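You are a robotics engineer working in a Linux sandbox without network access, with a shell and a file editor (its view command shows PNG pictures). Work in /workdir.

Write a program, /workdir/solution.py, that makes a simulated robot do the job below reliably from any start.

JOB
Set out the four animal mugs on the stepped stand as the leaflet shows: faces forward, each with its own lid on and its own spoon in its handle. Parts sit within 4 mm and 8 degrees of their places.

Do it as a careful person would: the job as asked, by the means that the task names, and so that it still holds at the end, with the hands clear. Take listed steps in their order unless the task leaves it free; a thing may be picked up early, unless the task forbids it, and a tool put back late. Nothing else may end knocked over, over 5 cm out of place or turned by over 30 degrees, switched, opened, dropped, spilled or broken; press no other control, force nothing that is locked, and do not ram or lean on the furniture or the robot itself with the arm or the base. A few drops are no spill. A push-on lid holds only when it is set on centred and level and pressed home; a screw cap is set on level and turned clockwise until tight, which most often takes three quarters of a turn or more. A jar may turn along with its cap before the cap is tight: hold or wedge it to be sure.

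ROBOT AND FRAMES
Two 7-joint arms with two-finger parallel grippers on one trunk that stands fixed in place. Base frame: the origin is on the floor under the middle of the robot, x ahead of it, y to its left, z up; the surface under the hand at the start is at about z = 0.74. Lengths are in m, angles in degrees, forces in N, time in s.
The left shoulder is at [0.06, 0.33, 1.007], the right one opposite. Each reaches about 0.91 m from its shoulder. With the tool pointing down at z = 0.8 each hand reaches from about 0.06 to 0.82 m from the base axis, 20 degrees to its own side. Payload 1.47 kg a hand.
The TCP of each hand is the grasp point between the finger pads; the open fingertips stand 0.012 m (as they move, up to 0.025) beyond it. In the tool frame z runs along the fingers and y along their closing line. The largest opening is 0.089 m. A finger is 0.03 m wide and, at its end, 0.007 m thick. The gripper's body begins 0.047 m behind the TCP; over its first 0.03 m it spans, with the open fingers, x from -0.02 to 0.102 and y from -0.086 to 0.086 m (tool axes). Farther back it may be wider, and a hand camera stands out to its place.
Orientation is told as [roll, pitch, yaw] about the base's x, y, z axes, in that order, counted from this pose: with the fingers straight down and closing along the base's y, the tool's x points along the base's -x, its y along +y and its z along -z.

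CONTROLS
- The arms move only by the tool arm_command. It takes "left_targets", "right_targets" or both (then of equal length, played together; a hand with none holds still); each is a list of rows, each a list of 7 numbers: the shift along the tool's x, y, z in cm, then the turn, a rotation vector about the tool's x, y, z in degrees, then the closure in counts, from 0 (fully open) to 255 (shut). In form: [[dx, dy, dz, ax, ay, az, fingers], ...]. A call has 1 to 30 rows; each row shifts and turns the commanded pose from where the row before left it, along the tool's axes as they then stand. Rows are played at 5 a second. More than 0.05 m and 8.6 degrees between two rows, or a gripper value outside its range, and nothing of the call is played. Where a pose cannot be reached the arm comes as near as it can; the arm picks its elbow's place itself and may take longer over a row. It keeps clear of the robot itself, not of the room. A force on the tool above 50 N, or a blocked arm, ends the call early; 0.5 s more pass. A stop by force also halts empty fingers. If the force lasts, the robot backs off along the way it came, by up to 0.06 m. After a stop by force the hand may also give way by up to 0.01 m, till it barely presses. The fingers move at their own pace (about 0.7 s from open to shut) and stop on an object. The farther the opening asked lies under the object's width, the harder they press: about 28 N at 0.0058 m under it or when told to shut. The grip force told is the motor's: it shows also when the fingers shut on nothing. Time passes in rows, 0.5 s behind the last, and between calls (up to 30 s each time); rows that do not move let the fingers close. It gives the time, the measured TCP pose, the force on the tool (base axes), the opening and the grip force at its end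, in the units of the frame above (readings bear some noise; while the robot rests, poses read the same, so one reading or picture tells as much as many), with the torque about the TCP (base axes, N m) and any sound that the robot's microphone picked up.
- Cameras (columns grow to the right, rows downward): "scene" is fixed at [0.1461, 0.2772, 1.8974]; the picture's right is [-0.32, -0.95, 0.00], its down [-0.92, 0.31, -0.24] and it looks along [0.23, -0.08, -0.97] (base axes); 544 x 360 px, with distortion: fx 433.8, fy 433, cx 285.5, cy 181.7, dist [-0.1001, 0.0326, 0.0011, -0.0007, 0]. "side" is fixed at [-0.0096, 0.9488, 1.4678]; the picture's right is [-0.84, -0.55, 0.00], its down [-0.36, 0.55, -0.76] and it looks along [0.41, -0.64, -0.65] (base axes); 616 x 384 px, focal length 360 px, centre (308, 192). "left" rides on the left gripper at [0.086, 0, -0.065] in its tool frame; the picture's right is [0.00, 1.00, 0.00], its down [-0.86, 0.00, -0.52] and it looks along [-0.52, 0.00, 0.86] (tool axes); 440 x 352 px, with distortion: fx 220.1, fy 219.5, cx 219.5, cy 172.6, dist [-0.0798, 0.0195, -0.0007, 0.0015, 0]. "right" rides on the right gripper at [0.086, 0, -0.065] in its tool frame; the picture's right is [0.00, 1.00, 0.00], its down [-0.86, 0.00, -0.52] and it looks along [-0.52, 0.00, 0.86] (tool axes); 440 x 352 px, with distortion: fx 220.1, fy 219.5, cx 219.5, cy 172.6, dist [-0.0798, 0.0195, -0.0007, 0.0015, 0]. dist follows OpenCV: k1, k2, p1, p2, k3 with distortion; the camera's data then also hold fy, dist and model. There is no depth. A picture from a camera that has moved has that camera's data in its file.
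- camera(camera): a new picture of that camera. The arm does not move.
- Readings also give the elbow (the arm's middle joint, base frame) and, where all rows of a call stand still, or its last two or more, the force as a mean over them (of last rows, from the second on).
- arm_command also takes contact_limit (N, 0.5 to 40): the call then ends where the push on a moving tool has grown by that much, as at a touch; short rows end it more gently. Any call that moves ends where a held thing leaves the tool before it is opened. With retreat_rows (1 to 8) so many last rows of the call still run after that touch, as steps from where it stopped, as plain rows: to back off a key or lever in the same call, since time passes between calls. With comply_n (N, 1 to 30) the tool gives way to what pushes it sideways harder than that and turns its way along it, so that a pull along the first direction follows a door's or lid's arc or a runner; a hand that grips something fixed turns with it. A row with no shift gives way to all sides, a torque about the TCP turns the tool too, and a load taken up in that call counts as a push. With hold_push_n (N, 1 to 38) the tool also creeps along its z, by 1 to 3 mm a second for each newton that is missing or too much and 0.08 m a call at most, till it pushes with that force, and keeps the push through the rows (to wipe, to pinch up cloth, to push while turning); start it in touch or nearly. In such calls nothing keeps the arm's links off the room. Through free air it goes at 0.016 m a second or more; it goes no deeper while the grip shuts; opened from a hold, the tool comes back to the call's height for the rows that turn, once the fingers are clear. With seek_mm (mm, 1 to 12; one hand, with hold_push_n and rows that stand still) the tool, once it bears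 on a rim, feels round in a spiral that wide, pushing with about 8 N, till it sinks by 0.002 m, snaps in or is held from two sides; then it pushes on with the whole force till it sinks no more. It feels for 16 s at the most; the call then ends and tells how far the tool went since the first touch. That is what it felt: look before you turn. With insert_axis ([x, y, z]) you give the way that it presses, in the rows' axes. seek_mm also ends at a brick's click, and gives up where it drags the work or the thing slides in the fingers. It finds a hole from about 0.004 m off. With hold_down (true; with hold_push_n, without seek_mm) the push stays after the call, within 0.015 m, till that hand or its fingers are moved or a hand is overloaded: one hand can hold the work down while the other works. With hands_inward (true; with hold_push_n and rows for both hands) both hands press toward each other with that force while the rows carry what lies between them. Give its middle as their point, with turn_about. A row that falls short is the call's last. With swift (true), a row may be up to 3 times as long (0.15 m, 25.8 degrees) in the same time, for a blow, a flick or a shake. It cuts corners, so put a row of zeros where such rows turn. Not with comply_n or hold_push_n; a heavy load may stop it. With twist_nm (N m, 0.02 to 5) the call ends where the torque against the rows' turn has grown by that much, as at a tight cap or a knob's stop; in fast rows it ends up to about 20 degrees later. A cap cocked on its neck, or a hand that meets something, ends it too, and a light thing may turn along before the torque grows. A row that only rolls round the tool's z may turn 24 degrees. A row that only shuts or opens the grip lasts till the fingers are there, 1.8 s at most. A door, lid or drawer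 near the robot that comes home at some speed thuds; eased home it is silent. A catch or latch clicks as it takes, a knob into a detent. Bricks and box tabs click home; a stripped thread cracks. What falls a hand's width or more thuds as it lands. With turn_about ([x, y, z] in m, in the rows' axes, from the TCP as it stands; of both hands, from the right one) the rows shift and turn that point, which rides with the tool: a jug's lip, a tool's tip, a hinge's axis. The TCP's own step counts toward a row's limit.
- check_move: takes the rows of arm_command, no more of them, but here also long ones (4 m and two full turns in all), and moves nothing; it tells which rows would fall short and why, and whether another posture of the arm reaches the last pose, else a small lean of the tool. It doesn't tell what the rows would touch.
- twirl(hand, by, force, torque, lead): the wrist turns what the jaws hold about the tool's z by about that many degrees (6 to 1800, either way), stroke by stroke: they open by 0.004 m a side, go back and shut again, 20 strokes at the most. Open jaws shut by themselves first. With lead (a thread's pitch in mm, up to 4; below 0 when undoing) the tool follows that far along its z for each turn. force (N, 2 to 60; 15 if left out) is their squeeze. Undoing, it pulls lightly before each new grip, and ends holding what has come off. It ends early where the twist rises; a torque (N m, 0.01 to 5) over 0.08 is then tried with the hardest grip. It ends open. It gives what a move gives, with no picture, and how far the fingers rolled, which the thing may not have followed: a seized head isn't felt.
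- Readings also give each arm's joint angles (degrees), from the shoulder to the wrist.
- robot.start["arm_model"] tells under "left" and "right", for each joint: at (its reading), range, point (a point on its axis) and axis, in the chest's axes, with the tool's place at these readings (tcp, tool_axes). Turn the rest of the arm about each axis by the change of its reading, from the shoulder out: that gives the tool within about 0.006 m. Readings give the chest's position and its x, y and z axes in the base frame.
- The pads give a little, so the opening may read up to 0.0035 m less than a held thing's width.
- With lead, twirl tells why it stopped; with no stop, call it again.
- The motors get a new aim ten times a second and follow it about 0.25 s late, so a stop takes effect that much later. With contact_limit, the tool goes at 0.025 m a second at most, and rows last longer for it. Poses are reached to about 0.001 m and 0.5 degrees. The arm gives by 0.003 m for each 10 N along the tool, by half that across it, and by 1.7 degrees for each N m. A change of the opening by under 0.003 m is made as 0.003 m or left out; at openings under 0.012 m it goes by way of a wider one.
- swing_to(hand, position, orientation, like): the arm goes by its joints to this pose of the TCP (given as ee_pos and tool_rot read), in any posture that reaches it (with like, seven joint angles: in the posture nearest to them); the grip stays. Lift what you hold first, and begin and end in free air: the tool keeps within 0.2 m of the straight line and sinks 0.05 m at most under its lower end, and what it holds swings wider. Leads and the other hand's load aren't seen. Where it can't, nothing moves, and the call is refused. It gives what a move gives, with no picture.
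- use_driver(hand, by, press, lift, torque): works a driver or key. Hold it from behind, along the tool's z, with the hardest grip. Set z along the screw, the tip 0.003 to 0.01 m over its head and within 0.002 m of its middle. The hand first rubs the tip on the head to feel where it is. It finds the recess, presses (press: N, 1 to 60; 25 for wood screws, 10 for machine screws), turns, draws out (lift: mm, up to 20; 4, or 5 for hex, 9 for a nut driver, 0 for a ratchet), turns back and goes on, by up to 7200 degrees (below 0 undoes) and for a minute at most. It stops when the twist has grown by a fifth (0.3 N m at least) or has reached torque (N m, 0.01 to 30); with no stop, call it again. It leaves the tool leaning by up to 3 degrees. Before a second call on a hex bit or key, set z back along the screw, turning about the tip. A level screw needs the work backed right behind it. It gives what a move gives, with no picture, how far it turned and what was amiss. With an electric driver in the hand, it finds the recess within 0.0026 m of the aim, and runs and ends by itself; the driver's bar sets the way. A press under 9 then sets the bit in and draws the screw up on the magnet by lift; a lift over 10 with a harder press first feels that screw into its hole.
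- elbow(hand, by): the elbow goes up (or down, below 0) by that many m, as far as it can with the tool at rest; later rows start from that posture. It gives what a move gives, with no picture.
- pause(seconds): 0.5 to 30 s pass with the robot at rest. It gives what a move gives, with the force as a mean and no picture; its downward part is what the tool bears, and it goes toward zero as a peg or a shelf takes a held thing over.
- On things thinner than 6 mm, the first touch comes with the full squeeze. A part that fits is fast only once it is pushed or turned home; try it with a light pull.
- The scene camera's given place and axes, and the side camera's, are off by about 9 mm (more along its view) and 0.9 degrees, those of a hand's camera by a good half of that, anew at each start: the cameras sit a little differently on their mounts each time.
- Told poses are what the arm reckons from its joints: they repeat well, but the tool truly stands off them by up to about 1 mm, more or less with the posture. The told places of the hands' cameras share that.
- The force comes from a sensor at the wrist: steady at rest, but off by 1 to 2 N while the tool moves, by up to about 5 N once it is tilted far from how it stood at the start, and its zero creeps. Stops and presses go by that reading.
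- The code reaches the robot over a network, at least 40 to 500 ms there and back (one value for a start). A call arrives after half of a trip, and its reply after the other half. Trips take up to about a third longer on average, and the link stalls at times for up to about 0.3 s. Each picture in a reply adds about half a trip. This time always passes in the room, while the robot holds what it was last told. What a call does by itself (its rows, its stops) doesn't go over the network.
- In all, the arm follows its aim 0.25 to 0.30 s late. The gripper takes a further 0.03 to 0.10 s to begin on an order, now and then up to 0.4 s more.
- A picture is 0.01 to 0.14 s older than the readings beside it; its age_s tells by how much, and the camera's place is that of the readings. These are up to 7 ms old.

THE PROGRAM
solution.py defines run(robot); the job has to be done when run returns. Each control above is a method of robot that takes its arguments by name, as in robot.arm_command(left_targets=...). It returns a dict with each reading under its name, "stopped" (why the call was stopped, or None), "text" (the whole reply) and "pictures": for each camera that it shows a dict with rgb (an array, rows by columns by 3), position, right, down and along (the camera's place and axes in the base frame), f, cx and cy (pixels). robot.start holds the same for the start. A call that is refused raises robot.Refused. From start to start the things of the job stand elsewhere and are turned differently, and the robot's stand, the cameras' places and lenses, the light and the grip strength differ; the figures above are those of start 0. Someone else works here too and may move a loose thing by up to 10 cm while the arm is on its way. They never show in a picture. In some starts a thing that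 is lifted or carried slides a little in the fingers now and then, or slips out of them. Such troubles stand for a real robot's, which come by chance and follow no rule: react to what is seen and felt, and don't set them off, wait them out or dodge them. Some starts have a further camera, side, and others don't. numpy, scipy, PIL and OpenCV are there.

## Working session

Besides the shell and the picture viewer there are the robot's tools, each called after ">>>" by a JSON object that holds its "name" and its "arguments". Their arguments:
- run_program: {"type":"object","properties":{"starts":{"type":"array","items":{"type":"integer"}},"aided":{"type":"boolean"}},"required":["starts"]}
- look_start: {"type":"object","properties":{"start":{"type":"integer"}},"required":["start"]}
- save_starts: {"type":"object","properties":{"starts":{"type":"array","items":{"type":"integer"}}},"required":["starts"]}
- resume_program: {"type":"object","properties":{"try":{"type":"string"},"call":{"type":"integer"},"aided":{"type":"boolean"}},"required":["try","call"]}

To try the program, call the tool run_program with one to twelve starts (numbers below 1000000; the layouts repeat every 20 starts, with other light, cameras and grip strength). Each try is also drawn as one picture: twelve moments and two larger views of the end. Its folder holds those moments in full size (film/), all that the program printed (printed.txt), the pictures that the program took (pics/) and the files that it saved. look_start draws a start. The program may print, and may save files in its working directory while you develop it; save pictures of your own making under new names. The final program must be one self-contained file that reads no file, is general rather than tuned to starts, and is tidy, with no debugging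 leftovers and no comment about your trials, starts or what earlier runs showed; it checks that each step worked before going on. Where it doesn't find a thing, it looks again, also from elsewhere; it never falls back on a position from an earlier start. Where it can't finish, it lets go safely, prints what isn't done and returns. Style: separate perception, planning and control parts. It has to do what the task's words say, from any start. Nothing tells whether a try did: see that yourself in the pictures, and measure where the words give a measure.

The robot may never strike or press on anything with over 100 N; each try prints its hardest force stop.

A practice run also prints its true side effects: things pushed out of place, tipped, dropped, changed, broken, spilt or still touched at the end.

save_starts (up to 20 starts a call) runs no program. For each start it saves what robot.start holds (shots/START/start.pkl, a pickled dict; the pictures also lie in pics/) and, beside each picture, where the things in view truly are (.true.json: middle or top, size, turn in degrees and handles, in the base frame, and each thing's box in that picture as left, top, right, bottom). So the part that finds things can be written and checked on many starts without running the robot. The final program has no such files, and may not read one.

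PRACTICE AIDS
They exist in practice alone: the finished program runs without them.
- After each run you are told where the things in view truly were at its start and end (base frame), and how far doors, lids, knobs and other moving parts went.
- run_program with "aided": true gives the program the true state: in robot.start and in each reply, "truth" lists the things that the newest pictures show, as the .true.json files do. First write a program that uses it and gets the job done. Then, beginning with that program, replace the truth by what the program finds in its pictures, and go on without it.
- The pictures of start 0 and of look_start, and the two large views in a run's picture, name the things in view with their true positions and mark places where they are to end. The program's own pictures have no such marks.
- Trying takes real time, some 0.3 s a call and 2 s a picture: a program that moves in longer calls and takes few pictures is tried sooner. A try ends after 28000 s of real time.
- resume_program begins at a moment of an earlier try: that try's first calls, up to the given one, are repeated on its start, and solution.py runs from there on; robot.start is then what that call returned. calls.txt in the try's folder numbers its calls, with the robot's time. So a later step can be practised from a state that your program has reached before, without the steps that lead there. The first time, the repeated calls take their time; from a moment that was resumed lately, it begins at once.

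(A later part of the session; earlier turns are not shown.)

```bash
cd /workdir && wc -l src/*.py && cat src/e_job.py
```

```text
   339 src/a_geometry.py
   944 src/b_perception.py
   407 src/c_planning.py
   112 src/d_control.py
   532 src/e_job.py
  2334 total


# =============================================================================
# The job
# =============================================================================

class Rig:
    """The two hands with their cameras; one works while the other waits aside."""

    def __init__(self, robot):
        self.hands = {side: Hand(robot, side) for side in ("left", "right")}
        chest = np.array(robot.start["chest position"])
        arms = {side: Arm(robot.start["arm_model"][side], chest) for side in self.hands}
        self.world = World([arm.shoulder for arm in arms.values()])
        self.planner, self.perception = Planner(self.world, arms), Perception(self.world)
        self.glare = dict.fromkeys(self.hands, 0.0)

    def handicaps(self):
        """What speaks against each hand: that it is parked, or that its pictures are washed out."""
        return {side: hand.parked + 6 * ramp(self.glare[side], 0.1, 0.3) for side, hand in self.hands.items()}

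    def fly(self, hand, goal, load=None):
        points = hand_points(hand.width)
        if load:
            points = np.vstack([points, carry(inverse(hand.pose) @ load.pose, solid_points(load.kind))])
        try:
            hand.follow(self.planner.route(hand.side, hand.aim, hand.joints, goal, points, [load]))
        except Refusal:
            hand.follow(self.planner.route(hand.side, hand.aim, hand.joints, goal, points, [load], 20 * DEG))

    def park(self, hand):
        if not hand.parked:
            self.fly(hand, PARKING[hand.side])
            hand.parked = True

    def rise(self):
        """Lifts the working hand above all that may have come near it."""
        for hand in self.hands.values():
            if not hand.parked:
                with contextlib.suppress(Setback):
                    hand.slide(self.planner.above(hand.side, hand.aim, 0, TABLE + 0.2 - hand.aim[2, 3]))

    def visit(self, hand, goal, opening=WIDE_OPEN):
        """Takes an empty hand to a pose, where it looks. The fingers are as narrow as may be on the way."""
        for other in self.hands.values():
            if other is not hand:
                self.park(other)
        if opening < hand.width:
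            hand.set_opening(opening)
        self.fly(hand, goal)
        hand.set_opening(opening)
        return self.look(hand)

    def look(self, hand):
        view = View(self.perception.cameras[hand.side], hand.picture(), hand.pose, hand.width)
        self.glare[hand.side] += 0.3 * (1 - view.legible.sum() / view.free.sum() - self.glare[hand.side])
        return view

    def look_at(self, sight, side=None):
        """A list with one view that is like the wished one, or with none if there is no such view."""
        handicaps = {side: 0} if side else self.handicaps()
        for side, pose in self.planner.viewpoints(sight, handicaps)[:24:6]:
            with contextlib.suppress(Setback):
                return [self.visit(self.hands[side], pose)]
        return []


class Scout:
    """Chooses where to look, until what is needed has been seen."""

    def __init__(self, rig):
        self.rig, self.world, self.perception = rig, rig.world, rig.perception
        self.faced = set()  # the lids whose front is known
        self.checked = set()  # pairs of a part and a neighbour that has been searched for on its account

    def overlook(self):
        views = []
        for side, poses in OVERVIEWS.items():
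            for pose in poses:
                with contextlib.suppress(Setback):
                    views.append(self.rig.visit(self.rig.hands[side], pose))
        if not views:
            raise Setback("no hand can look over the table")
        return views

    def comb(self, views):
        """Looks at the table patch by patch, from other sides, for as long as something is missing."""
        for yaw, x in ((45, 0.35), (200, 0.6), (-60, 0.5)):
            if not self.world.missing():
                return
            for y in (-0.25, 0.05, 0.35, 0.65):
                views += self.rig.look_at(Sight(np.array([x, y, TABLE]), yaw * DEG, 70 * DEG, 0.46))
            self.perception.find_missing(views)

    def survey(self):
        """Finds all things and calibrates the cameras on them."""
        views = self.overlook()
        self.perception.find_missing(views)
        if self.world.stand.pose is None or self.world.leaflet.pose is None:
            self.comb(views)
        if self.world.stand.pose is None:
            raise Setback("the stand is nowhere to be seen")
        spots = np.array([part.pose[:3, 3] for part in self.world.known() if part.kind in ("lid", "stand")])
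        for side, target in (("left", self.world.stand.pose[:3, 3] + 0.04 * UP), ("right", spots.mean(0))):
            for yaw in (90, 180, 270, 0):
                views += self.rig.look_at(Sight(target, yaw * DEG, 60 * DEG, 0.36), side)
        self.perception.calibrate(views)
        self.perception.find_missing(views)
        self.comb(views)
        self.world.first_spots = self.world.spots()

    def find_again(self, thing, spot):
        """Searches for a thing that may have left its place: around a spot at first, then everywhere."""
        self.rig.rise()
        views, lost_before = [], {t for t in self.world.missing() if (t.sort, t.animal) != (thing.sort, thing.animal)}
        for yaw in (0, 90, 180, 270):
            views += self.rig.look_at(Sight(np.append(spot, TABLE + 0.06), yaw * DEG, 62 * DEG, 0.32))
            if len(views) > 1:
                self.forget_unseen(views, [thing])
                self.perception.find_missing(views, spot)
                self.perception.find_fallen(views, [thing.sort], spot)
                if lost_before.issuperset(self.world.missing()):
                    return
        self.find_loose(views, [part for part in self.world.missing() if part not in lost_before])
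        if not lost_before.issuperset(self.world.missing()):
            self.search(views, [thing])

    def find_loose(self, views, things):
        """Looks closely at the places where the lids among the things may have come to rest at an angle."""
        for lid in [thing for thing in things if thing.kind == "lid"]:
            mug = self.world.base_of(lid)
            on_mug = [] if mug.pose is None else [mug.pose[:3, 3] + (MUG_HEIGHT + 0.012) * UP]
            for place in self.perception.hiding_places(views, lid) + on_mug:
                close = [view for yaw in range(45, 360, 90)
                         for view in self.rig.look_at(Sight(place, yaw * DEG, 66 * DEG, 0.24))]
                if len(close) > 1 and self.perception.find_loose_lid(close, lid, place):
                    for neighbour in self.world.mugs_around(self.world.stand_in(lid)):
                        self.perception.recognise(close, neighbour)
                    break

    def search(self, views, doubted=()):
        """Searches the whole table for what is missing, whether it stands or lies."""
        views += self.overlook()
        self.forget_unseen(views, doubted)
        self.perception.find_missing(views)
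        self.perception.find_fallen(views)
        self.comb(views)
        self.perception.find_fallen(views)
        self.find_loose(views, self.world.missing())

    def search_afresh(self):
        """Finds the fallen parts anew, and searches again for those that are missing."""
        for thing in self.world.known():
            if thing.kind in FALLEN:
                spot, thing.pose = thing.pose[:2, 3], None
                self.find_again(thing, spot)
        if set(self.world.missing()).intersection(self.world.parts):
            self.search([])

    def forget_unseen(self, views, things):
        for thing in things:
            if thing.pose is not None and not self.perception.recognise(views, thing):
                self.forget(thing)

    def forget(self, thing):
        for rider in self.world.riders(thing):
            self.forget(rider)
        self.faced.discard(thing)
        thing.pose = None

    def look_at_face(self, part, height, distance, pitch=0.0, behind=False):
        """Looks at the front or the back of a part."""
        yaw = yaw_of(part.pose) + (270 if behind else 90) * DEG
        subject = part, self.world.support(part, part.pose)
        sight = Sight(part.pose[:3, 3] + height * UP, yaw, 48 * DEG, distance, pitch, 32 * DEG, subject)
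        views = self.rig.look_at(sight)
        for view in views:
            self.mind_neighbours(view, part)
        return views

    def mind_neighbours(self, view, part):
        """Checks in a view that the things around a part are where they were."""
        for thing in self.world.known([part]):
            if (thing.kind in ("mug", "lid", "block") and apart(thing.pose, part.pose)[0] < 0.25
                    and (part, thing) not in self.checked and self.perception.belies(view, thing)):
                self.checked.add((part, thing))
                raise Astray(thing)

    def study_lid(self, lid):
        """Tells a lid's front from its back by the marks on its ears."""
        marks = {False: [], True: []}
        for distance, behind in itertools.product((0.12, 0.17), marks):
            for view in self.look_at_face(lid, 0.02, distance, 20 * DEG, behind):
                if not self.perception.measure([view], lid):
                    raise Astray(lid)
                marks[behind] += mark_strengths(view, lid, self.world.known())
            front, back = (np.mean(strengths or UNSEEN_MARKS) for strengths in marks.values())
            if all(marks.values()) and abs(front - back) > 0.3:
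                break
        if not any(marks.values()):
            raise Setback(f"the ears of the {lid} are not in sight")
        if back > front:
            lid.pose = lid.pose @ turn(z=np.pi)
        self.faced.add(lid)

    def study_spoon(self, spoon):
        """Sees a spoon and its holder from the side that the hand's own view does not show; gives that view."""
        holder = self.world.support(spoon, spoon.pose)
        for behind in (False, True):
            views = self.look_at_face(spoon, 0.06, 0.22, behind=behind)
            if views and not self.perception.recognise(views, holder):
                raise Astray(holder)
            if self.perception.shows(views, spoon):
                return views
        raise Astray(spoon)

    def study(self, part):
        """Takes the views that a part needs before it is picked up."""
        if part.kind == "lid" and part not in self.faced:
            self.study_lid(part)
        elif part.kind == "spoon":
            self.study_spoon(part)
        elif part.kind in ("block", *FALLEN) and part.sort != "lid" and part.pose is not None:
            views = self.look_at_face(part, 0.01, 0.2) + self.look_at_face(part, 0.01, 0.2, behind=True)
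            if not self.perception.measure(views, part):
                raise Astray(part)

    def confirm(self, view, part):
        """Checks in a hand's view from above that a part is where it is believed to be, and measures it."""
        if part.kind != "spoon" and not self.perception.measure(
                [view], part, UNTURNED if part.kind == "lid" else STANDING):
            raise Astray(part)
        self.mind_neighbours(view, part)

    def verify(self, hand, part):
        """Measures a part that a hand has just set down; where it seems off, with a second view."""
        if part.kind in LOOSE_LIDS:  # it settles once it is let go
            self.forget(part)
            raise Astray(self.world.part("lid", part.animal), hand.pose)
        if part.kind in FALLEN and tilt_of(part.pose) > 45 * DEG:
            lying, part = part, self.world.part(part.sort, part.animal)
            part.pose, lying.pose = lying.pose @ lying.laid, None
        holder = self.world.support(part, part.pose)
        if part.kind == "spoon" and holder.kind == "mug":
            self.perception.measure_nudge([self.rig.look(hand)] + self.study_spoon(part), holder, part)
        elif part.kind in ("spoon", *FALLEN):
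            self.study(part)
        else:
            views = [self.rig.look(hand)] if part.kind == "mug" else self.look_at_face(part, 0.02, 0.2, 10 * DEG)
            if not self.perception.measure(views, part) or self.world.misfit(part) > NEAT:
                views += self.look_at_face(part, 0.03, 0.2, 10 * DEG, behind=part.kind == "lid")
                if not self.perception.measure(views, part):
                    raise Astray(part)

    def review(self):
        """Checks the display from the front and the back; gives the parts that neither view shows."""
        stand = self.world.stand
        if stand.pose is None:
            raise Setback("the stand is nowhere to be seen")
        views = [view for yaw in (90, 270) for view in self.rig.look_at(
            Sight(stand.pose[:3, 3] + 0.09 * UP, yaw_of(stand.pose) + yaw * DEG, 55 * DEG, 0.3))]
        for mug in self.world.riders(stand):
            if mug.kind == "mug" and len(views) > 1:
                self.perception.measure_knock(views, mug)
        return [part for part in self.world.parts
                if part.pose is not None and not any(self.perception.shows([view], part) for view in views)]


class Handler:
    """Picks parts up and sets them down, checking each step."""
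    PROBES = (0, 0.003, -0.003, 0.0055, -0.0055)  # along the line of sight, where a held spoon's tip is unsure

    def __init__(self, rig, scout):
        self.rig, self.scout = rig, scout
        self.world, self.planner, self.perception = rig.world, rig.planner, rig.perception
        self.grasp = None  # the one in use
        self.grip = None  # the held part's pose in the tool frame
        self.tries = collections.Counter()  # how often each hand has gone for each part

    def move(self, part, goals):
        """Brings a part to one of the goals, or to a spot on the way there."""
        handicaps = {side: cost + self.tries[part, side] ** 2 / 2 for side, cost in self.rig.handicaps().items()}
        transfer = self.planner.transfer(part, goals, handicaps)
        hand, self.grasp = self.rig.hands[transfer.side], transfer.grasp
        self.tries[part, hand.side] += 1
        self.reach_for(hand, part)
        origin = part.pose
        try:
            self.lift(hand, part)
            self.set_down(hand, part, transfer.goal)
        except Exception:
            self.put_back(hand, part, origin)
            raise
        self.let_go(hand, part)
        self.scout.verify(hand, part)

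    def reach_for(self, hand, part):
        """Brings the open fingers around a part, with a look before and after the way down."""
        grasp, draw = self.grasp.tool, self.planner.draw_of(part.kind, part.pose)
        planned = part.pose @ grasp
        stand_off = self.planner.above(hand.side, raised(planned, draw), 0, HANDLING[part.kind].stand_off - draw)
        self.scout.confirm(self.rig.visit(hand, stand_off, self.grasp.opening), part)
        if apart(planned, part.pose @ grasp)[1] > 15 * DEG:
            raise Setback(f"the {part} has turned")
        hand.slide(raised(part.pose @ grasp, draw), rest=False)
        try:
            touched = hand.slide(part.pose @ grasp, touch=5)
            self.scout.confirm(self.rig.look(hand), part)
            distance, angle = apart(hand.aim, part.pose @ grasp)
            if touched or distance > 0.003 or angle > 6 * DEG:
                raise Setback(f"the fingers did not come around the {part}")
        except Setback:
            self.withdraw(hand, part)
            raise

    def holds(self, hand):
        return abs(hand.width - self.grasp.width) < 0.0035

    def lift(self, hand, part):
        self.grip = inverse(hand.pose) @ part.pose
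        hand.set_opening(0)
        if not self.holds(hand):
            raise Astray(part)
        hand.slide(shift(z=self.planner.draw_of(part.kind, part.pose)) @ hand.aim, stride=0.015)

    def watch(self, hand, part):
        """Checks that a part is still held, and measures how."""
        part.pose = hand.pose @ self.grip
        if not self.holds(hand):
            raise Astray(part)
        view = self.rig.look(hand)
        self.perception.measure_held(view, part, hand.pose)
        self.grip = inverse(hand.pose) @ part.pose
        return view

    def set_down(self, hand, part, goal):
        """Carries a held part to a goal and lowers it until it is felt and seen to sit there."""
        handling, base = HANDLING[part.kind], self.world.support(part, goal)
        part.pose = hand.pose @ self.grip
        hover = self.planner.above(hand.side, goal @ inverse(self.grip), handling.insert, handling.hover)
        self.rig.fly(hand, hover, part)
        for probe in self.PROBES if part.sort == "spoon" else (0, 0, 0):
            view = self.watch(hand, part)
            if base is not None:
                goal = self.seat_on(view, part, base, goal)
            touched = self.lower(hand, part, shift(*(probe * np.cross(hand.aim[:3, 1], UP))) @ goal)
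            if touched and part.kind == "mug" and level_error(goal, part.pose, TUBE_X) > 0.0012:
                touched = self.lower(hand, part, goal)  # its hold shows best where it touches down
            if touched and self.sits(part, goal):
                seen = part.kind in ("mug", "lid")  # these stay where they were last seen, the others settle
                part.pose = upright(*part.pose[:2, 3], goal[2, 3], yaw_of(part.pose)) if seen else goal
                return
            rise = max(0.003, (goal - part.pose)[2, 3] + handling.insert)
            hand.slide(shift(z=rise) @ hand.aim, stride=0.015, rest=False)
            hand.slide(hover)
        raise Setback(f"the {part} cannot be set down") if base is None else Astray(base)

    def seat_on(self, view, part, base, goal):
        """A part's goal on a base, as the view from above it shows the base."""
        seat = inverse(base.pose) @ goal
        if (part.kind, base.kind) == ("spoon", "mug"):
            self.perception.measure_mouth(view, base)
        else:
            self.perception.measure([view], base, UNTURNED)
        if self.perception.belies(view, base):
            raise Astray(base)
        return base.pose @ seat

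    def lower(self, hand, part, goal):
        """Lowers a held part straight onto a goal; tells whether it touched anything."""
        aim = goal @ inverse(part.pose) @ hand.aim
        touched = (hand.slide(shift(z=HANDLING[part.kind].insert) @ aim, stride=0.005, touch=4)
                   or hand.slide(shift(z=-0.012) @ aim, stride=0.003, touch=2.5))
        self.watch(hand, part)
        return touched

    @staticmethod
    def sits(part, goal):
        height, twist = (part.pose - goal)[2, 3], yaw_of(inverse(goal) @ part.pose)
        if part.sort == "spoon":
            return -0.006 < height < 0.018  # deep enough in its hole to slide home
        if part.kind in FALLEN:
            return abs(height) < 0.008
        return level_error(goal, part.pose) < 0.002 and abs(height) < 0.0035 and abs(twist) < 3 * DEG

    def put_back(self, hand, part, origin):
        """After a setback, returns the part to where it came from, or else lowers it onto what is below."""
        hand.settle()
        if self.holds(hand):
            try:
                self.set_down(hand, part, origin)
                self.let_go(hand, part)
                return
            except Setback:
                if self.holds(hand):
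                    with contextlib.suppress(Setback):
                        hand.slide(shift(z=TABLE - hand.aim[2, 3]) @ hand.aim, stride=0.004, touch=2.5)
        part.pose = origin
        self.scout.faced.discard(part)
        self.let_go(hand, part)
        raise Astray(part, hand.pose)

    def let_go(self, hand, part):
        hand.set_opening(self.grasp.opening)
        self.withdraw(hand, part)

    def withdraw(self, hand, part):
        handling = HANDLING[part.kind]
        hand.slide(raised(hand.aim, handling.draw), rest=False)
        hand.slide(self.planner.above(hand.side, hand.aim, 0, handling.stand_off - handling.draw))


class Job:
    """Sets the parts out in the leaflet's order, and puts right what has gone wrong."""
    ATTEMPTS = 6
    PASSABLE = 0.9  # the share of the tolerance that will do where a part does not come out neater

    def __init__(self, robot):
        self.rig = Rig(robot)
        self.world, self.scout = self.rig.world, Scout(self.rig)
        self.handler = Handler(self.rig, self.scout)
        self.troubles = {}  # what last went wrong with each part

    def in_place(self, part, share=1.0):
        """Whether a part has been seen in its place, within a share of the tolerance."""
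        return self.world.misfit(part) < share and (part.kind != "lid" or part in self.scout.faced)

    def due(self, part, share):
        """Whether a part is to be moved now: it has fallen, or is not in its place while its base is."""
        if part.pose is None:
            return part not in self.world.missing()
        base = self.world.base_of(part)
        ready = base.pose is not None if part.kind == "mug" else self.in_place(base)
        return ready and not self.in_place(part, share)

    def set_out(self, part, share):
        """Works on a part until it is in its place; the first attempts aim at a share of the tolerance."""
        for attempt in range(self.ATTEMPTS):
            if not self.due(part, share if attempt < 3 else self.PASSABLE):
                return
            try:
                self.advance(part, share)
            except Setback as setback:
                self.troubles[part] = setback
                if isinstance(setback, Astray):
                    self.scout.find_again(setback.thing, setback.spot)

    def advance(self, part, share):
        """Brings a part to its place or, if it has fallen or is hemmed in, to where that can be done next."""
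        if part.pose is not None:
            with contextlib.suppress(NoWay):
                self.clear(part)
                self.scout.study(part)
                if not self.in_place(part, share):
                    self.handler.move(part, [self.world.goal_of(part)])
                return
        self.rescue(part)

    def set_out_all(self, kind, share):
        """Sets out the parts of one kind; one that has fallen may only be reached once the others are away."""
        parts = [part for part in self.world.parts if part.kind == kind]
        for part in parts:
            self.set_out(part, share)
        for part in parts:
            if part.pose is None:
                self.set_out(part, share)

    def clear(self, part):
        for rider in self.world.riders(part)[::-1]:
            self.put_aside(rider)

    def put_aside(self, part):
        """Stands a spoon in the block, or a mug or a lid upright on the table."""
        self.clear(part)
        self.scout.study(part)
        if part.kind == "lying spoon":
            self.scout.study(self.world.block)
        goals = self.rig.planner.aside_goals(part)
        if not goals:
            raise Setback(f"there is no place for the {part}")
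        self.handler.move(part, goals)

    def rescue(self, part):
        """Puts a part aside; the mugs on the stand that hem it in are taken away first, one by one."""
        while part not in self.world.missing():
            thing = self.world.stand_in(part)
            with contextlib.suppress(NoWay):
                self.put_aside(thing)
                return
            self.make_room(thing)
            self.scout.find_again(thing, thing.pose[:2, 3])

    def make_room(self, thing):
        for mug in filter(self.world.on_display, self.world.mugs_around(thing)):
            with contextlib.suppress(NoWay):
                self.put_aside(mug)
                return
        raise NoWay(f"no way to take the {thing}")

    def run(self):
        self.scout.survey()
        for share in (NEAT, self.PASSABLE, self.PASSABLE):
            self.scout.search_afresh()
            for step, kind in enumerate(PART_KINDS):
                self.set_out_all(kind, share)
                for earlier in PART_KINDS[:step + 1] if step else ():  # a rescue may have undone some of them
                    self.set_out_all(earlier, self.PASSABLE)
            for part in self.scout.review():
                if part.pose is not None:
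                    self.scout.find_again(part, part.pose[:2, 3])
            if all(self.in_place(part) for part in self.world.parts):
                return

    def finish(self):
        for hand in self.rig.hands.values():
            with contextlib.suppress(Setback):
                self.rig.park(hand)
        undone = [part for part in self.world.parts if not self.in_place(part)]
        for part in undone:
            reason = "not found" if part in self.world.missing() else self.troubles.get(part, "not set out")
            print(f"Not in place: the {part} ({reason})")
        if not undone:
            print("All parts are in their places.")


def run(robot):
    job = Job(robot)
    try:
        job.run()
    except Exception as trouble:
        print(f"Cannot go on: {trouble}")
    job.finish()
```

```bash
cd /workdir && cat src/d_control.py
```

```text
# =============================================================================
# Control
# =============================================================================

class Hand:
    """One arm and its gripper. Rows continue from the commanded pose, so that is tracked."""

    def __init__(self, robot, side):
        self.robot, self.side = robot, side
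        self.reply = robot.start
        self.aim = self.pose
        self.counts = 0
        self.parked = False

    def reading(self, name):
        return self.reply[f"{self.side}_{name}"]

    @property
    def pose(self):
        pose = shift(*self.reading("ee_pos"))
        pose[:3, :3] = Rotation.from_euler("xyz", self.reading("tool_rot"), degrees=True).as_matrix()
        return pose @ FINGERS_DOWN

    @property
    def joints(self):
        return np.radians(self.reading("joint angles"))

    @property
    def width(self):
        return self.reading("grip_width")

    def call(self, control, **arguments):
        try:
            self.reply = getattr(self.robot, control)(**arguments)
        except self.robot.Refused as refusal:
            raise Refusal(f"the {self.side} arm refused {control}: {refusal}") from None
        return self.reply["stopped"]

    def settle(self):
        self.call("pause", seconds=0.5)

    def rows_to(self, goal, stride):
        distance, angle = apart(self.aim, goal)
        count = int(max(distance / stride, angle / (8 * DEG))) + 1
        poses = blend(self.aim, goal, np.linspace(0, 1, count + 1))
        steps = inverse(poses[:-1]) @ poses[1:]
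        return np.c_[100 * steps[:, :3, 3], np.degrees(rotvec_of(steps)), np.full(count, self.counts)].tolist()

    def slide(self, goal, stride=0.03, touch=None, rest=True):
        """Moves straight to a pose. With `touch` (N) it ends at a contact; tells whether it met one."""
        rows = self.rows_to(goal, stride) + [[0, 0, 0, 0, 0, 0, self.counts]] * (2 if rest else 0)
        limit = {"contact_limit": touch} if touch else {}
        self.parked = False
        for first in range(0, len(rows), 30):
            stopped = self.call("arm_command", **{f"{self.side}_targets": rows[first:first + 30]}, **limit)
            if stopped:
                self.settle()
                self.aim = self.on_line(goal)
                if touch and "force" in stopped:
                    return True
                raise Setback(f"the {self.side} hand was stopped: {stopped}")
        self.arrive(goal)
        return False

    def on_line(self, goal):
        """Where the commanded pose lies after a stop: on its line, as far along as the tool got."""
        way = (goal - self.aim)[:3, 3]
        share = np.clip((self.pose - self.aim)[:3, 3] @ way / max(way @ way, 1e-9), 0, 1)
        aim = blend(self.aim, goal, [share])[0]
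        distance, angle = apart(aim, self.pose)
        return aim if distance < 0.002 and angle < 1.5 * DEG else self.pose

    def arrive(self, goal):
        self.aim = goal
        distance, angle = apart(goal, self.pose)
        if distance > 0.008 or angle > 4 * DEG:
            self.settle()
            distance, angle = apart(goal, self.pose)
            if distance > 0.005 or angle > 3 * DEG:
                self.aim = self.pose
                raise Setback(f"the {self.side} hand fell short of its pose")

    def swing(self, goal, joints):
        orientation = Rotation.from_matrix((goal @ FINGERS_DOWN)[:3, :3]).as_euler("xyz", degrees=True)
        self.parked = False
        stopped = self.call("swing_to", hand=self.side, position=goal[:3, 3].tolist(),
                            orientation=orientation.tolist(), like=np.degrees(joints).tolist())
        if stopped:
            self.settle()
            self.aim = self.pose
            raise Setback(f"the {self.side} hand was stopped: {stopped}")
        self.arrive(goal)

    def follow(self, corners):
        """Goes along a planned route and comes to rest."""
        for pose, joints in corners:
            if joints is None:
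                self.slide(pose, stride=0.04, rest=False)
            else:
                self.swing(pose, joints)
        self.settle()

    def set_opening(self, opening):
        counts = int(round(255 * (1 - opening / WIDE_OPEN)))
        if counts != self.counts:
            self.counts = counts
            self.call("arm_command", **{f"{self.side}_targets": [[0, 0, 0, 0, 0, 0, counts]]})

    def picture(self):
        return self.robot.camera(camera=self.side)["pictures"][self.side]
```

```bash
cd /workdir && cat src/c_planning.py
```

```text
# =============================================================================
# Planning
# =============================================================================

class Arm:
    """Kinematics of one arm, solved with the upper arm's roll held at zero."""

    def __init__(self, model, chest):
        self.zero = np.radians(model["at"])
        self.limits = np.radians(model["range"]) + np.array([6, -6]) * DEG
        self.limits[3, 0] = 32 * DEG  # the elbow stays bent, so that short moves stay precise
        self.points = np.array(model["point"]) + chest
        self.axes = unit(np.array(model["axis"], float))
        self.cross = np.array([np.cross(np.eye(3), axis) for axis in self.axes])
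        self.tool = shift(*(np.array(model["tcp"]) + chest))
        self.tool[:3, :3] = Rotation.from_matrix(np.array(model["tool_axes"]).T).as_matrix()
        self.shoulder = self.points[0]
        self.sense = np.sign(self.axes[0, 2])

    def forward(self, joints):
        """Tool poses, and each joint's point and axis, for rows of joint angles."""
        moved = np.tile(np.eye(4), (len(joints), 1, 1))
        points, axes = [], []
        for j, (point, axis, cross) in enumerate(zip(self.points, self.axes, self.cross)):
            points.append(carry(moved, point))
            axes.append(moved[:, :3, :3] @ axis)
            angle = (joints[:, j] - self.zero[j])[:, None, None]
            step = np.tile(np.eye(4), (len(joints), 1, 1))
            step[:, :3, :3] += np.sin(angle) * cross + (1 - np.cos(angle)) * (cross @ cross)
            step[:, :3, 3] = point - step[:, :3, :3] @ point
            moved = moved @ step
        return moved @ self.tool, np.stack(points, 1), np.stack(axes, 1)

    def solve(self, poses, seed=None):
        """Joint angles for a stack of tool poses, and which of them are within reach."""
        joints = np.zeros((len(poses), 7))
        if seed is None:
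            wrist = carry(poses, np.array([0, 0, -0.247])) - self.shoulder
            bearing = np.arctan2(wrist[:, 1], wrist[:, 0])
            yaw = np.arctan2(-poses[:, 0, 1], poses[:, 1, 1])
            joints[:] = 0, 0.2, 0, 1.9, 0, 1.1, 0
            joints[:, 0] = self.sense * bearing
            joints[:, 6] = self.sense * wrap(np.pi - yaw + bearing)
        else:
            joints[:] = seed
        miss = np.ones(len(poses))
        busy = np.arange(len(poses))
        for _ in range(25):
            tool, points, axes = self.forward(joints[busy])
            error = np.c_[poses[busy, :3, 3] - tool[:, :3, 3],
                          0.3 * rotvec_of(poses[busy] @ inverse(tool))]
            miss[busy] = np.linalg.norm(error, axis=1)
            rates = np.concatenate([np.cross(axes, tool[:, None, :3, 3] - points), 0.3 * axes], 2)
            rates[:, 2] = 0
            normal = rates.transpose(0, 2, 1) @ rates + 1e-4 * np.eye(6)
            step = (rates @ np.linalg.solve(normal, error[..., None]))[..., 0]
            joints[busy] += step / np.maximum(1, np.abs(step).max(1, keepdims=True) / 0.4)
            busy = busy[miss[busy] > 1e-4]
            if not len(busy):
                break
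        if seed is None:
            joints[:, 6] = wrap(joints[:, 6])
        return joints, (miss < 5e-4) & self.allows(joints)

    def allows(self, joints):
        within = ((joints > self.limits[:, 0]) & (joints < self.limits[:, 1])).all(1)
        unfolded = (joints[:, 3] < 166 * DEG) & (joints[:, 5] > 8 * DEG) & (np.abs(joints[:, 4]) < 95 * DEG)
        return within & unfolded


def hand_points(opening):
    """Points on the hand in the tool frame: the fingers and the bulk behind them."""
    fingers = [finger_points(opening, side) for side in (-1, 1)]
    palm = grid((-0.03, 0, 0.03), (-0.04, -0.02, 0, 0.02, 0.04), (-0.06,))
    camera = grid((0.045, 0.064, 0.083, 0.102), (-0.024, -0.008, 0.008, 0.024), (-0.047, -0.09))
    wrist = [circle(0, 0, z, 0.055, 10) for z in (-0.09, -0.12, -0.16, -0.2, -0.25)]
    return np.vstack([*fingers, palm, camera, *wrist])


def solid_points(kind):
    """Points on the outside of a part, in its frame."""
    points = []
    for frame, half, rounding in SOLIDS[kind]:
        around = circle(0, 0, 0, 1, 16 if half[0] > 0.02 else 8)
        around[:, :2] = np.sign(np.round(around[:, :2], 6)) * (half[:2] - rounding) + around[:, :2] * rounding
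        levels = np.linspace(-half[2], half[2], 2 + int(half[2] / 0.012))
        points += [carry(frame, around + z * UP) for z in levels]
    return np.vstack(points)


@dataclass(frozen=True)
class Handling:
    """How a kind of part is handled."""
    draw: float  # straight way up that frees the fingers from it, or it from its holder
    insert: float  # straight way down into its seat
    stand_off: float  # above the grasp, where the hand looks before it goes in
    hover: float  # above the goal, where it looks before it sets the part down


HANDLING = {"mug": Handling(0.04, 0.012, 0.08, 0.03), "lid": Handling(0.03, 0.014, 0.07, 0.045),
            "spoon": Handling(0.038, 0.057, 0.06, 0.078), "lying spoon": Handling(0.055, 0.038, 0.08, 0.05),
            **dict.fromkeys(("face-up mug", "face-down mug", *LOOSE_LIDS), Handling(0.06, 0.015, 0.1, 0.04))}


@dataclass(frozen=True, eq=False)
class Grasp:
    tool: np.ndarray  # the tool's pose in the part's frame
    width: float  # between the pads
    opening: float  # of the fingers on the way in and out
    cost: float


def pinch(spot, yaw, lean, pad, depth, width, opening, cost):
    """The grasp that brings a spot of a part so far across the pads and up from their tips; angles in degrees."""
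    tool = shift(*spot) @ turn(z=yaw * DEG) @ turn(y=lean * DEG) @ FINGERS_DOWN
    return Grasp(tool @ shift(-pad, 0, depth - tip_reach(width)), width, opening, cost + abs(lean) / 12)


def face_pinches(ways):
    """Grasps of a lid by its top and its underside, from the given sides."""
    width = 0.0155
    return [Grasp(turn(z=way * DEG) @ shift(0.023, 0, 0.007) @ turn(y=-90 * DEG) @ turn(z=side * DEG)
                  @ shift(z=-tip_reach(width)), width, 0.036, 3 + abs(way % 180 - 90) / 40)
            for way in ways for side in (90, -90)]


def righting_pinches(height, holds, width):
    """Grasps across a lying part. To stand it up, the hand leans toward its top and grips with the pads' corners."""
    halfway = 42  # from this lean, it leans about as far to the other side at the end
    return [pinch((0, y, height), 90 * side, lean * side, -0.005 * side * np.sign(lean), 0.009, width, WIDE_OPEN,
                  (abs(lean - halfway) - abs(lean)) / 12) for side in (1, -1) for y, lean in holds]


def grasps_of(kind):
    """The ways to take a part."""
    leans = (0, -12, 12, -24, 24, -36, 36)
    if kind == "mug":
        return [pinch(0.060 * UP, yaw + side, lean, 0, 0.0176, 0.073, WIDE_OPEN, 0.5 * (side == 0) + abs(yaw) / 60)
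                for yaw in range(-50, 51, 10) for side in (180, 0) for lean in leans]
    if kind in ("lid", "askew lid"):
        askew = kind == "askew lid"
        holds = [(lean, -np.clip(lean, -36, 36) / 3100) for lean in leans + (-50, 50, -64, 64) * askew]
        by_knob = [pinch(0.030 * UP, yaw + side, lean, pad, 0.008, 0.017, 0.040, abs(yaw) / 12)
                   for yaw in (0, -12, 12, -28, 28) for side in (180, 0) for lean, pad in holds]
        return by_knob + face_pinches([*range(50, 131, 10), *range(230, 311, 10)]) * askew
    if kind == "upturned lid":
        across = righting_pinches(0.025, [(0, lean) for lean in (-20, 0, 28, 38, 48, 58)], 0.077)
        spun = [replace(hold, tool=turn(z=spin * DEG) @ inverse(LID_LAID) @ hold.tool, cost=hold.cost + abs(spin) / 10)
                for spin in (0, -30, 30, -60, 60, 90) for hold in across]
        return [replace(hold, tool=LID_LAID @ hold.tool) for hold in spun + face_pinches(range(250, 291, 10))]
    if kind == "spoon":
        hiding = 6  # from this lean on, the fingers hide ever more of the stem from the camera
        return [pinch(0.095 * UP, side, lean, 0, 0.012, 0.0063, 0.028, 0.3 * (side == 180) + max(0, lean / hiding - 1))
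                for side in (180, 0) for lean in leans + (-6, 6, -18, 18, -30, 30, -44, 44)]
    if kind == "lying spoon":
        holds = ((0, 0), (-0.02, 0), (-0.04, 0), (0.01, 24), (0.01, 36), (0.01, 45))
        return [pinch((0, y, 0.0033), 90 * side, lean * side, -0.0135 * side * (lean > 0), 0.0018, 0.0063, 0.031,
                      -lean / 12) for side in (1, -1) for y, lean in holds]
    holds = ((-0.01, -20), (-0.01, 0), (0, 0), (0.007, 34), (0.007, 45), (0.007, 56))
    return righting_pinches(MUG_RADIUS, holds, 0.074)


def raised(tools, height):
    """Tool poses that are moved up as steeply as they can be without moving across the pads."""
    poses, across = tools.copy(), tools[..., :3, 1]
    poses[..., :3, 3] += height * unit(UP - across[..., 2:] * across)
    return poses


@dataclass
class Transfer:
    side: str
    grasp: Grasp
    goal: np.ndarray
    cost: float


def look_pose(target, yaw, elevation, distance, pitch=0.0):
    """The tool pose whose camera sees the target along yaw and down by elevation; pitch lifts the fingers."""
    camera = turn(z=yaw) @ turn(y=elevation + CAMERA_TILT - 90 * DEG) @ FINGERS_DOWN @ CAMERA_ON_TOOL
    camera[:3, 3] = target
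    return camera @ shift(z=-distance) @ turn(x=-pitch) @ inverse(CAMERA_ON_TOOL)


def tool_pose(x, y, z, yaw, lean=0):
    """A tool pose with the fingers down or leaning toward the camera; the angles are in degrees."""
    return upright(x, y, z, yaw * DEG) @ turn(y=lean * DEG) @ FINGERS_DOWN


# Where each hand waits while the other works, and from where it overlooks the table, high above all on it.
PARKING = {"left": tool_pose(0.22, 0.68, 1.13, 200), "right": tool_pose(0.22, -0.66, 1.13, 150)}
OVERVIEWS = {
    "right": [tool_pose(0.30, -0.08, 1.18, 0, 3), tool_pose(0.42, 0.05, 1.18, -90, 6),
              tool_pose(0.55, -0.22, 1.2, 180, 26), tool_pose(0.50, 0.02, 1.2, 180, 26)],
    "left": [tool_pose(0.30, 0.26, 1.18, 20, 3), tool_pose(0.30, 0.58, 1.18, 5, 3),
             tool_pose(0.55, 0.64, 1.2, 180, 26), tool_pose(0.55, 0.40, 1.2, 180, 26),
             tool_pose(0.50, 0.15, 1.2, 180, 26), tool_pose(0.42, -0.05, 1.18, 130, 26)],
}


@dataclass
class Sight:
    """A wish for a view; see look_pose. `slack` is the play in yaw, and the subject does not count as in the way."""
    target: np.ndarray
    yaw: float
    elevation: float
    distance: float
    pitch: float = 0.0
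    slack: float = 40 * DEG
    subject: tuple = None


class Planner:
    TRAVEL_GAP = 0.022
    GRASP_GAP = 0.003

    def __init__(self, world, arms):
        self.world, self.arms = world, arms

    def rate(self, side, part, grasps, pose, rise):
        """What each grasp costs with the part at a pose and up to `rise` above it; inf if it is no good."""
        arm = self.arms[side]
        tools = pose @ np.array([g.tool for g in grasps])
        low, good = arm.solve(tools)
        high, reached = arm.solve(raised(tools, rise), low)
        lean = np.arccos(np.clip(-tools[:, 2, 2], -1, 1))
        good &= reached & (lean < 70 * DEG) & (np.abs(tools[:, 2, 1]) < np.sin(56 * DEG))
        cost = np.full(len(grasps), np.inf)
        if good.any():
            others, chosen = self.world.known([part]), list(itertools.compress(grasps, good))
            opened, shut = np.swapaxes([(hand_points(g.opening), hand_points(g.width)) for g in chosen], 0, 1)
            lowest = 0.005 * (part.kind == "lying spoon")  # the fingers all but touch what it lies on
            stages = [(shut, lowest)] + [(opened, z) for z in np.linspace(lowest, rise, 3)]
            gap = np.min([clearance(carry(raised(tools[good], z), points), others) for points, z in stages], axis=0)
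            stretch = np.maximum(0, 1 - np.minimum(low, high)[good, 3] / (62 * DEG))
            wound = np.maximum(0, np.abs(low[good, 6]) / (150 * DEG) - 1)
            cramped = np.maximum(0, 1 - gap / 0.015)
            flat = np.maximum(0, lean[good] / (56 * DEG) - 1)
            cost[good] = np.where(gap > self.GRASP_GAP, 6 * stretch + 15 * (wound + flat) + 5 * cramped ** 2, np.inf)
        return cost

    def rate_pick(self, side, part, grasps, pose):
        return self.rate(side, part, grasps, pose, self.draw_of(part.kind, pose))

    def rate_place(self, side, part, grasps, pose):
        return self.rate(side, part, grasps, pose, max(HANDLING[part.kind].insert, HANDLING[part.kind].draw))

    @staticmethod
    def draw_of(kind, pose):
        """How far a part is lifted straight up; a spoon sits deeper in a handle than in the block."""
        seated = kind == "spoon" and pose[2, 3] > TABLE + LOW_STEP
        return HANDLING[kind].insert if seated else HANDLING[kind].draw

    def above(self, side, tool, least, wish):
        """A pose `wish` above the tool's; at the arm's limit, one that is lower or nearer the shoulder."""
        arm = self.arms[side]
        inward = unit((arm.shoulder - tool[:3, 3]) * (1, 1, 0))
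        steps = grid(np.linspace(max(wish, least), least, 4), (0, 0.25, 0.5, -0.25))
        poses = np.array([shift(*(z * UP + k * (z - least) * inward)) @ tool for z, k in steps])
        good = arm.solve(poses)[1]
        return poses[np.argmax(good)] if good.any() else poses[-1]

    def transfer(self, part, goals, handicaps):
        """The best way to bring a part to one of the goals, or else to a spot from where that can be done."""
        grasps = grasps_of(part.kind)
        own = np.array([g.cost for g in grasps])
        picks = {s: own + self.rate_pick(s, part, grasps, part.pose) for s in self.arms}
        if not np.isfinite(list(picks.values())).any() or (part.kind in FALLEN and self.pinned(part)):
            raise NoWay(f"no way to take the {part}")
        places = {s: np.array([self.rate_place(s, part, grasps, goal) for goal in goals]) for s in self.arms}
        options = [Transfer(s, grasps[np.argmin(costs)], goal,
                            costs.min() + handicaps[s] + 3 * tilt_of(goal @ part.laid))
                   for s in self.arms for goal, costs in zip(goals, picks[s] + places[s])]
        best = min(options, key=lambda option: option.cost)
        if not np.isfinite(best.cost):
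            best = self.relay(part, grasps, picks, {s: own + places[s].min(0) for s in self.arms}) or best
        if not np.isfinite(best.cost):
            raise Setback(f"no way to bring the {part} to its place")
        return best

    def pinned(self, part):
        """Whether a mug would be in the way of lifting a part straight up."""
        points = carry(part.pose, np.vstack([piece.points for piece in shape_of(part.kind, part.animal).pieces]))
        lifted = points + np.arange(0.006, 0.07, 0.006)[:, None, None] * UP
        return clearance(lifted, self.world.mugs_around(part), table=False).min() < -0.004

    def aside_goals(self, part):
        """Where a part can be put out of the way, or be let go so that it comes upright."""
        if part.kind == "spoon":
            return self.world.empty_sockets()
        if part.kind == "lying spoon":
            return [seat @ turn(z=yaw * DEG) @ inverse(SPOON_LAID)
                    for seat in self.world.empty_sockets()[:2] for yaw in range(0, 360, 30)]
        ends = {"askew lid": [np.eye(4), lid_on_edge(50 * DEG), lid_on_edge(50 * DEG) @ turn(z=np.pi)],
                "upturned lid": [lid_on_edge(50 * DEG), lid_on_edge(65 * DEG)]}.get(part.kind, [np.eye(4)])
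        poses = [pose for side in self.arms for pose in self.resting_poses(part, [side])]
        return [pose @ end @ inverse(part.laid) for end in ends for pose in poses]

    def free_spots(self, part):
        """Spots where a part can wait: empty handles for a spoon, else room amid the things on the table."""
        others = self.world.known([part])
        if part.kind == "spoon":
            return np.array([seat[:3, 3] for seat in self.world.empty_handles()]).reshape(-1, 3)
        corners = np.array(self.world.first_spots + self.world.spots(), np.float32)
        outline = cv2.convexHull(corners)
        spots = grid(*(np.arange(lo, hi, 0.03) for lo, hi in zip(corners.min(0), corners.max(0))), [TABLE])
        spots = spots[[cv2.pointPolygonTest(outline, (float(x), float(y)), False) > 0 for x, y, _ in spots]]
        room = np.vstack([circle(0, 0, z, r, 12) for z in (0.012, 0.06) for r in (0.015, 0.045)])
        return spots[clearance(spots[:, None] + room, others, table=False) > 0.03]

    def resting_poses(self, part, sides):
        """Level poses at a few free spots that the given arms reach with ease."""
        spots = self.free_spots(part)
        strain = sum(np.abs(np.linalg.norm((spots - self.arms[s].shoulder)[:, :2], axis=1) - 0.45) for s in sides)
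        easiest = spots[np.argsort(strain)[:12]]
        return [upright(*spot, yaw * DEG) for spot in easiest[::1 + len(easiest) // 5] for yaw in range(0, 360, 60)]

    def relay(self, part, grasps, picks, places):
        """A transfer to a spot on the table from where one of the arms can finish."""
        options = []
        for first, second in itertools.product(self.arms, repeat=2):
            ins = [i for i in np.argsort(picks[first])[:4] if np.isfinite(picks[first][i])]
            outs = [i for i in np.argsort(places[second])[:4] if np.isfinite(places[second][i])]
            for pose in self.resting_poses(part, (first, second)) if ins and outs else []:
                down = picks[first][ins] + self.rate_place(first, part, [grasps[i] for i in ins], pose)
                on = places[second][outs] + self.rate_pick(second, part, [grasps[i] for i in outs], pose)
                options.append(Transfer(first, grasps[ins[np.argmin(down)]], pose, down.min() + on.min()))
        return min(options, key=lambda option: option.cost, default=None)

    def viewpoints(self, sight, handicaps):
        """Arms and free poses with a clear sight of the target, the most like the wish first."""
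        changes = grid(np.linspace(-sight.slack, sight.slack, 9), np.array([0, 10, 20, 30, -10]) * DEG,
                       (0, 0.04, 0.09, 0.15))
        poses = np.array([look_pose(sight.target, sight.yaw + a, sight.elevation + e, sight.distance + d, sight.pitch)
                          for a, e, d in changes])
        good = clearance(carry(poses, hand_points(WIDE_OPEN)), self.world.known()) > 0.028
        costs = np.abs(changes) @ (1, 1.5, 6)
        if sight.subject is not None:
            eyes = (poses @ CAMERA_ON_TOOL)[:, None, None, :3, 3]
            ends = np.vstack([circle(*sight.target, 0.03, 6), sight.target])[:, None]
            lines = ends + (eyes - ends) * np.linspace(0.05, 0.8, 30)[:, None]
            blocked = (clearance(lines, self.world.known(sight.subject), table=False) < 0.002).mean(1)
            good &= blocked < 0.5
            costs += 4 * blocked
        options = [(costs[i] + handicap / 5, side, poses[i]) for side, handicap in handicaps.items()
                   for i in np.flatnonzero(good & self.arms[side].solve(poses)[1])]
        return [option[1:] for option in sorted(options, key=lambda option: option[0])]

    def route(self, side, start, joints, goal, points, without=(), stride=70 * DEG):
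        """A low, clear way: straight up, swings by the joints of up to a stride each, straight down to the goal.

        Returns the tool poses at its corners, each with the joints that it is swung to
        or None for a straight move.
        """
        arm, things = self.arms[side], self.world.known(without)
        goal_joints, reached = arm.solve(goal[None])
        if not reached[0]:
            raise Setback(f"the {side} arm cannot reach that pose")

        def gap_of(poses):
            return clearance(carry(poses, points), things).min()

        def exits(pose, seed):
            """Poses above a pose, to or from which a straight move is clear."""
            inward = unit((arm.shoulder - pose[:3, 3]) * (1, 1, 0))
            steps = grid((0, 0.02, 0.04, 0.06, 0.09, 0.12, 0.16, 0.2, 0.25, 0.3), (0, 0.3, -0.3))
            poses = np.array([shift(*(z * (UP + k * inward))) @ pose for z, k in steps])
            solved, good = arm.solve(poses, seed)
            least = min(gap_of(pose[None]) - 0.001, 0.012)
            found = {}
            for (z, _), via, angles in zip(steps[good], poses[good], solved[good]):
                if z not in found and gap_of(blend(pose, via, np.linspace(0, 1, 2 + int(z / 0.02)))) > least:
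                    found[z] = z, via, angles
            return list(found.values()) or [(0.0, pose, seed)]

        def swing(a, b):
            count = 3 + int(np.abs((b - a) * (1, 1, 1, 1, 0.4, 0.4, 0.25)).max() / 0.035)
            return arm.forward(np.linspace(a, b, count))[0]

        best = None
        pairs = itertools.product(exits(start, joints), exits(goal, goal_joints[0]))
        for out, into in sorted(pairs, key=lambda pair: pair[0][0] + pair[1][0]):
            gap = gap_of(swing(out[2], into[2]))
            if best is None or gap > best[0]:
                best = gap, [out, into]
            if gap > self.TRAVEL_GAP:
                break
        gap, (out, into) = best
        stops = [out[2], into[2]]
        if gap < self.TRAVEL_GAP:
            for lean, bend in ((-15, 115), (-35, 125)):
                between = (out[2] + into[2]) / 2
                between[1:6] = np.array([lean, 0, bend, 0, 180 + lean - bend]) * DEG
                detour = min(gap_of(swing(out[2], between)), gap_of(swing(between, into[2])))
                if detour > gap:
                    gap, stops = detour, [out[2], between, into[2]]
        if gap < 0.008:
            raise Setback(f"no clear way for the {side} hand")
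        corners = [(out[1], None)] if out[0] else []
        for a, b in zip(stops, stops[1:]):
            legs = np.linspace(a, b, 2 + int(np.abs((b - a) * (1, 1, 1, 1, 0.5, 0.5, 0.5)).max() / stride))[1:]
            corners += zip(arm.forward(legs)[0], legs)
        corners[-1] = into[1], into[2]
        return corners + ([(goal, None)] if into[0] else [])
```

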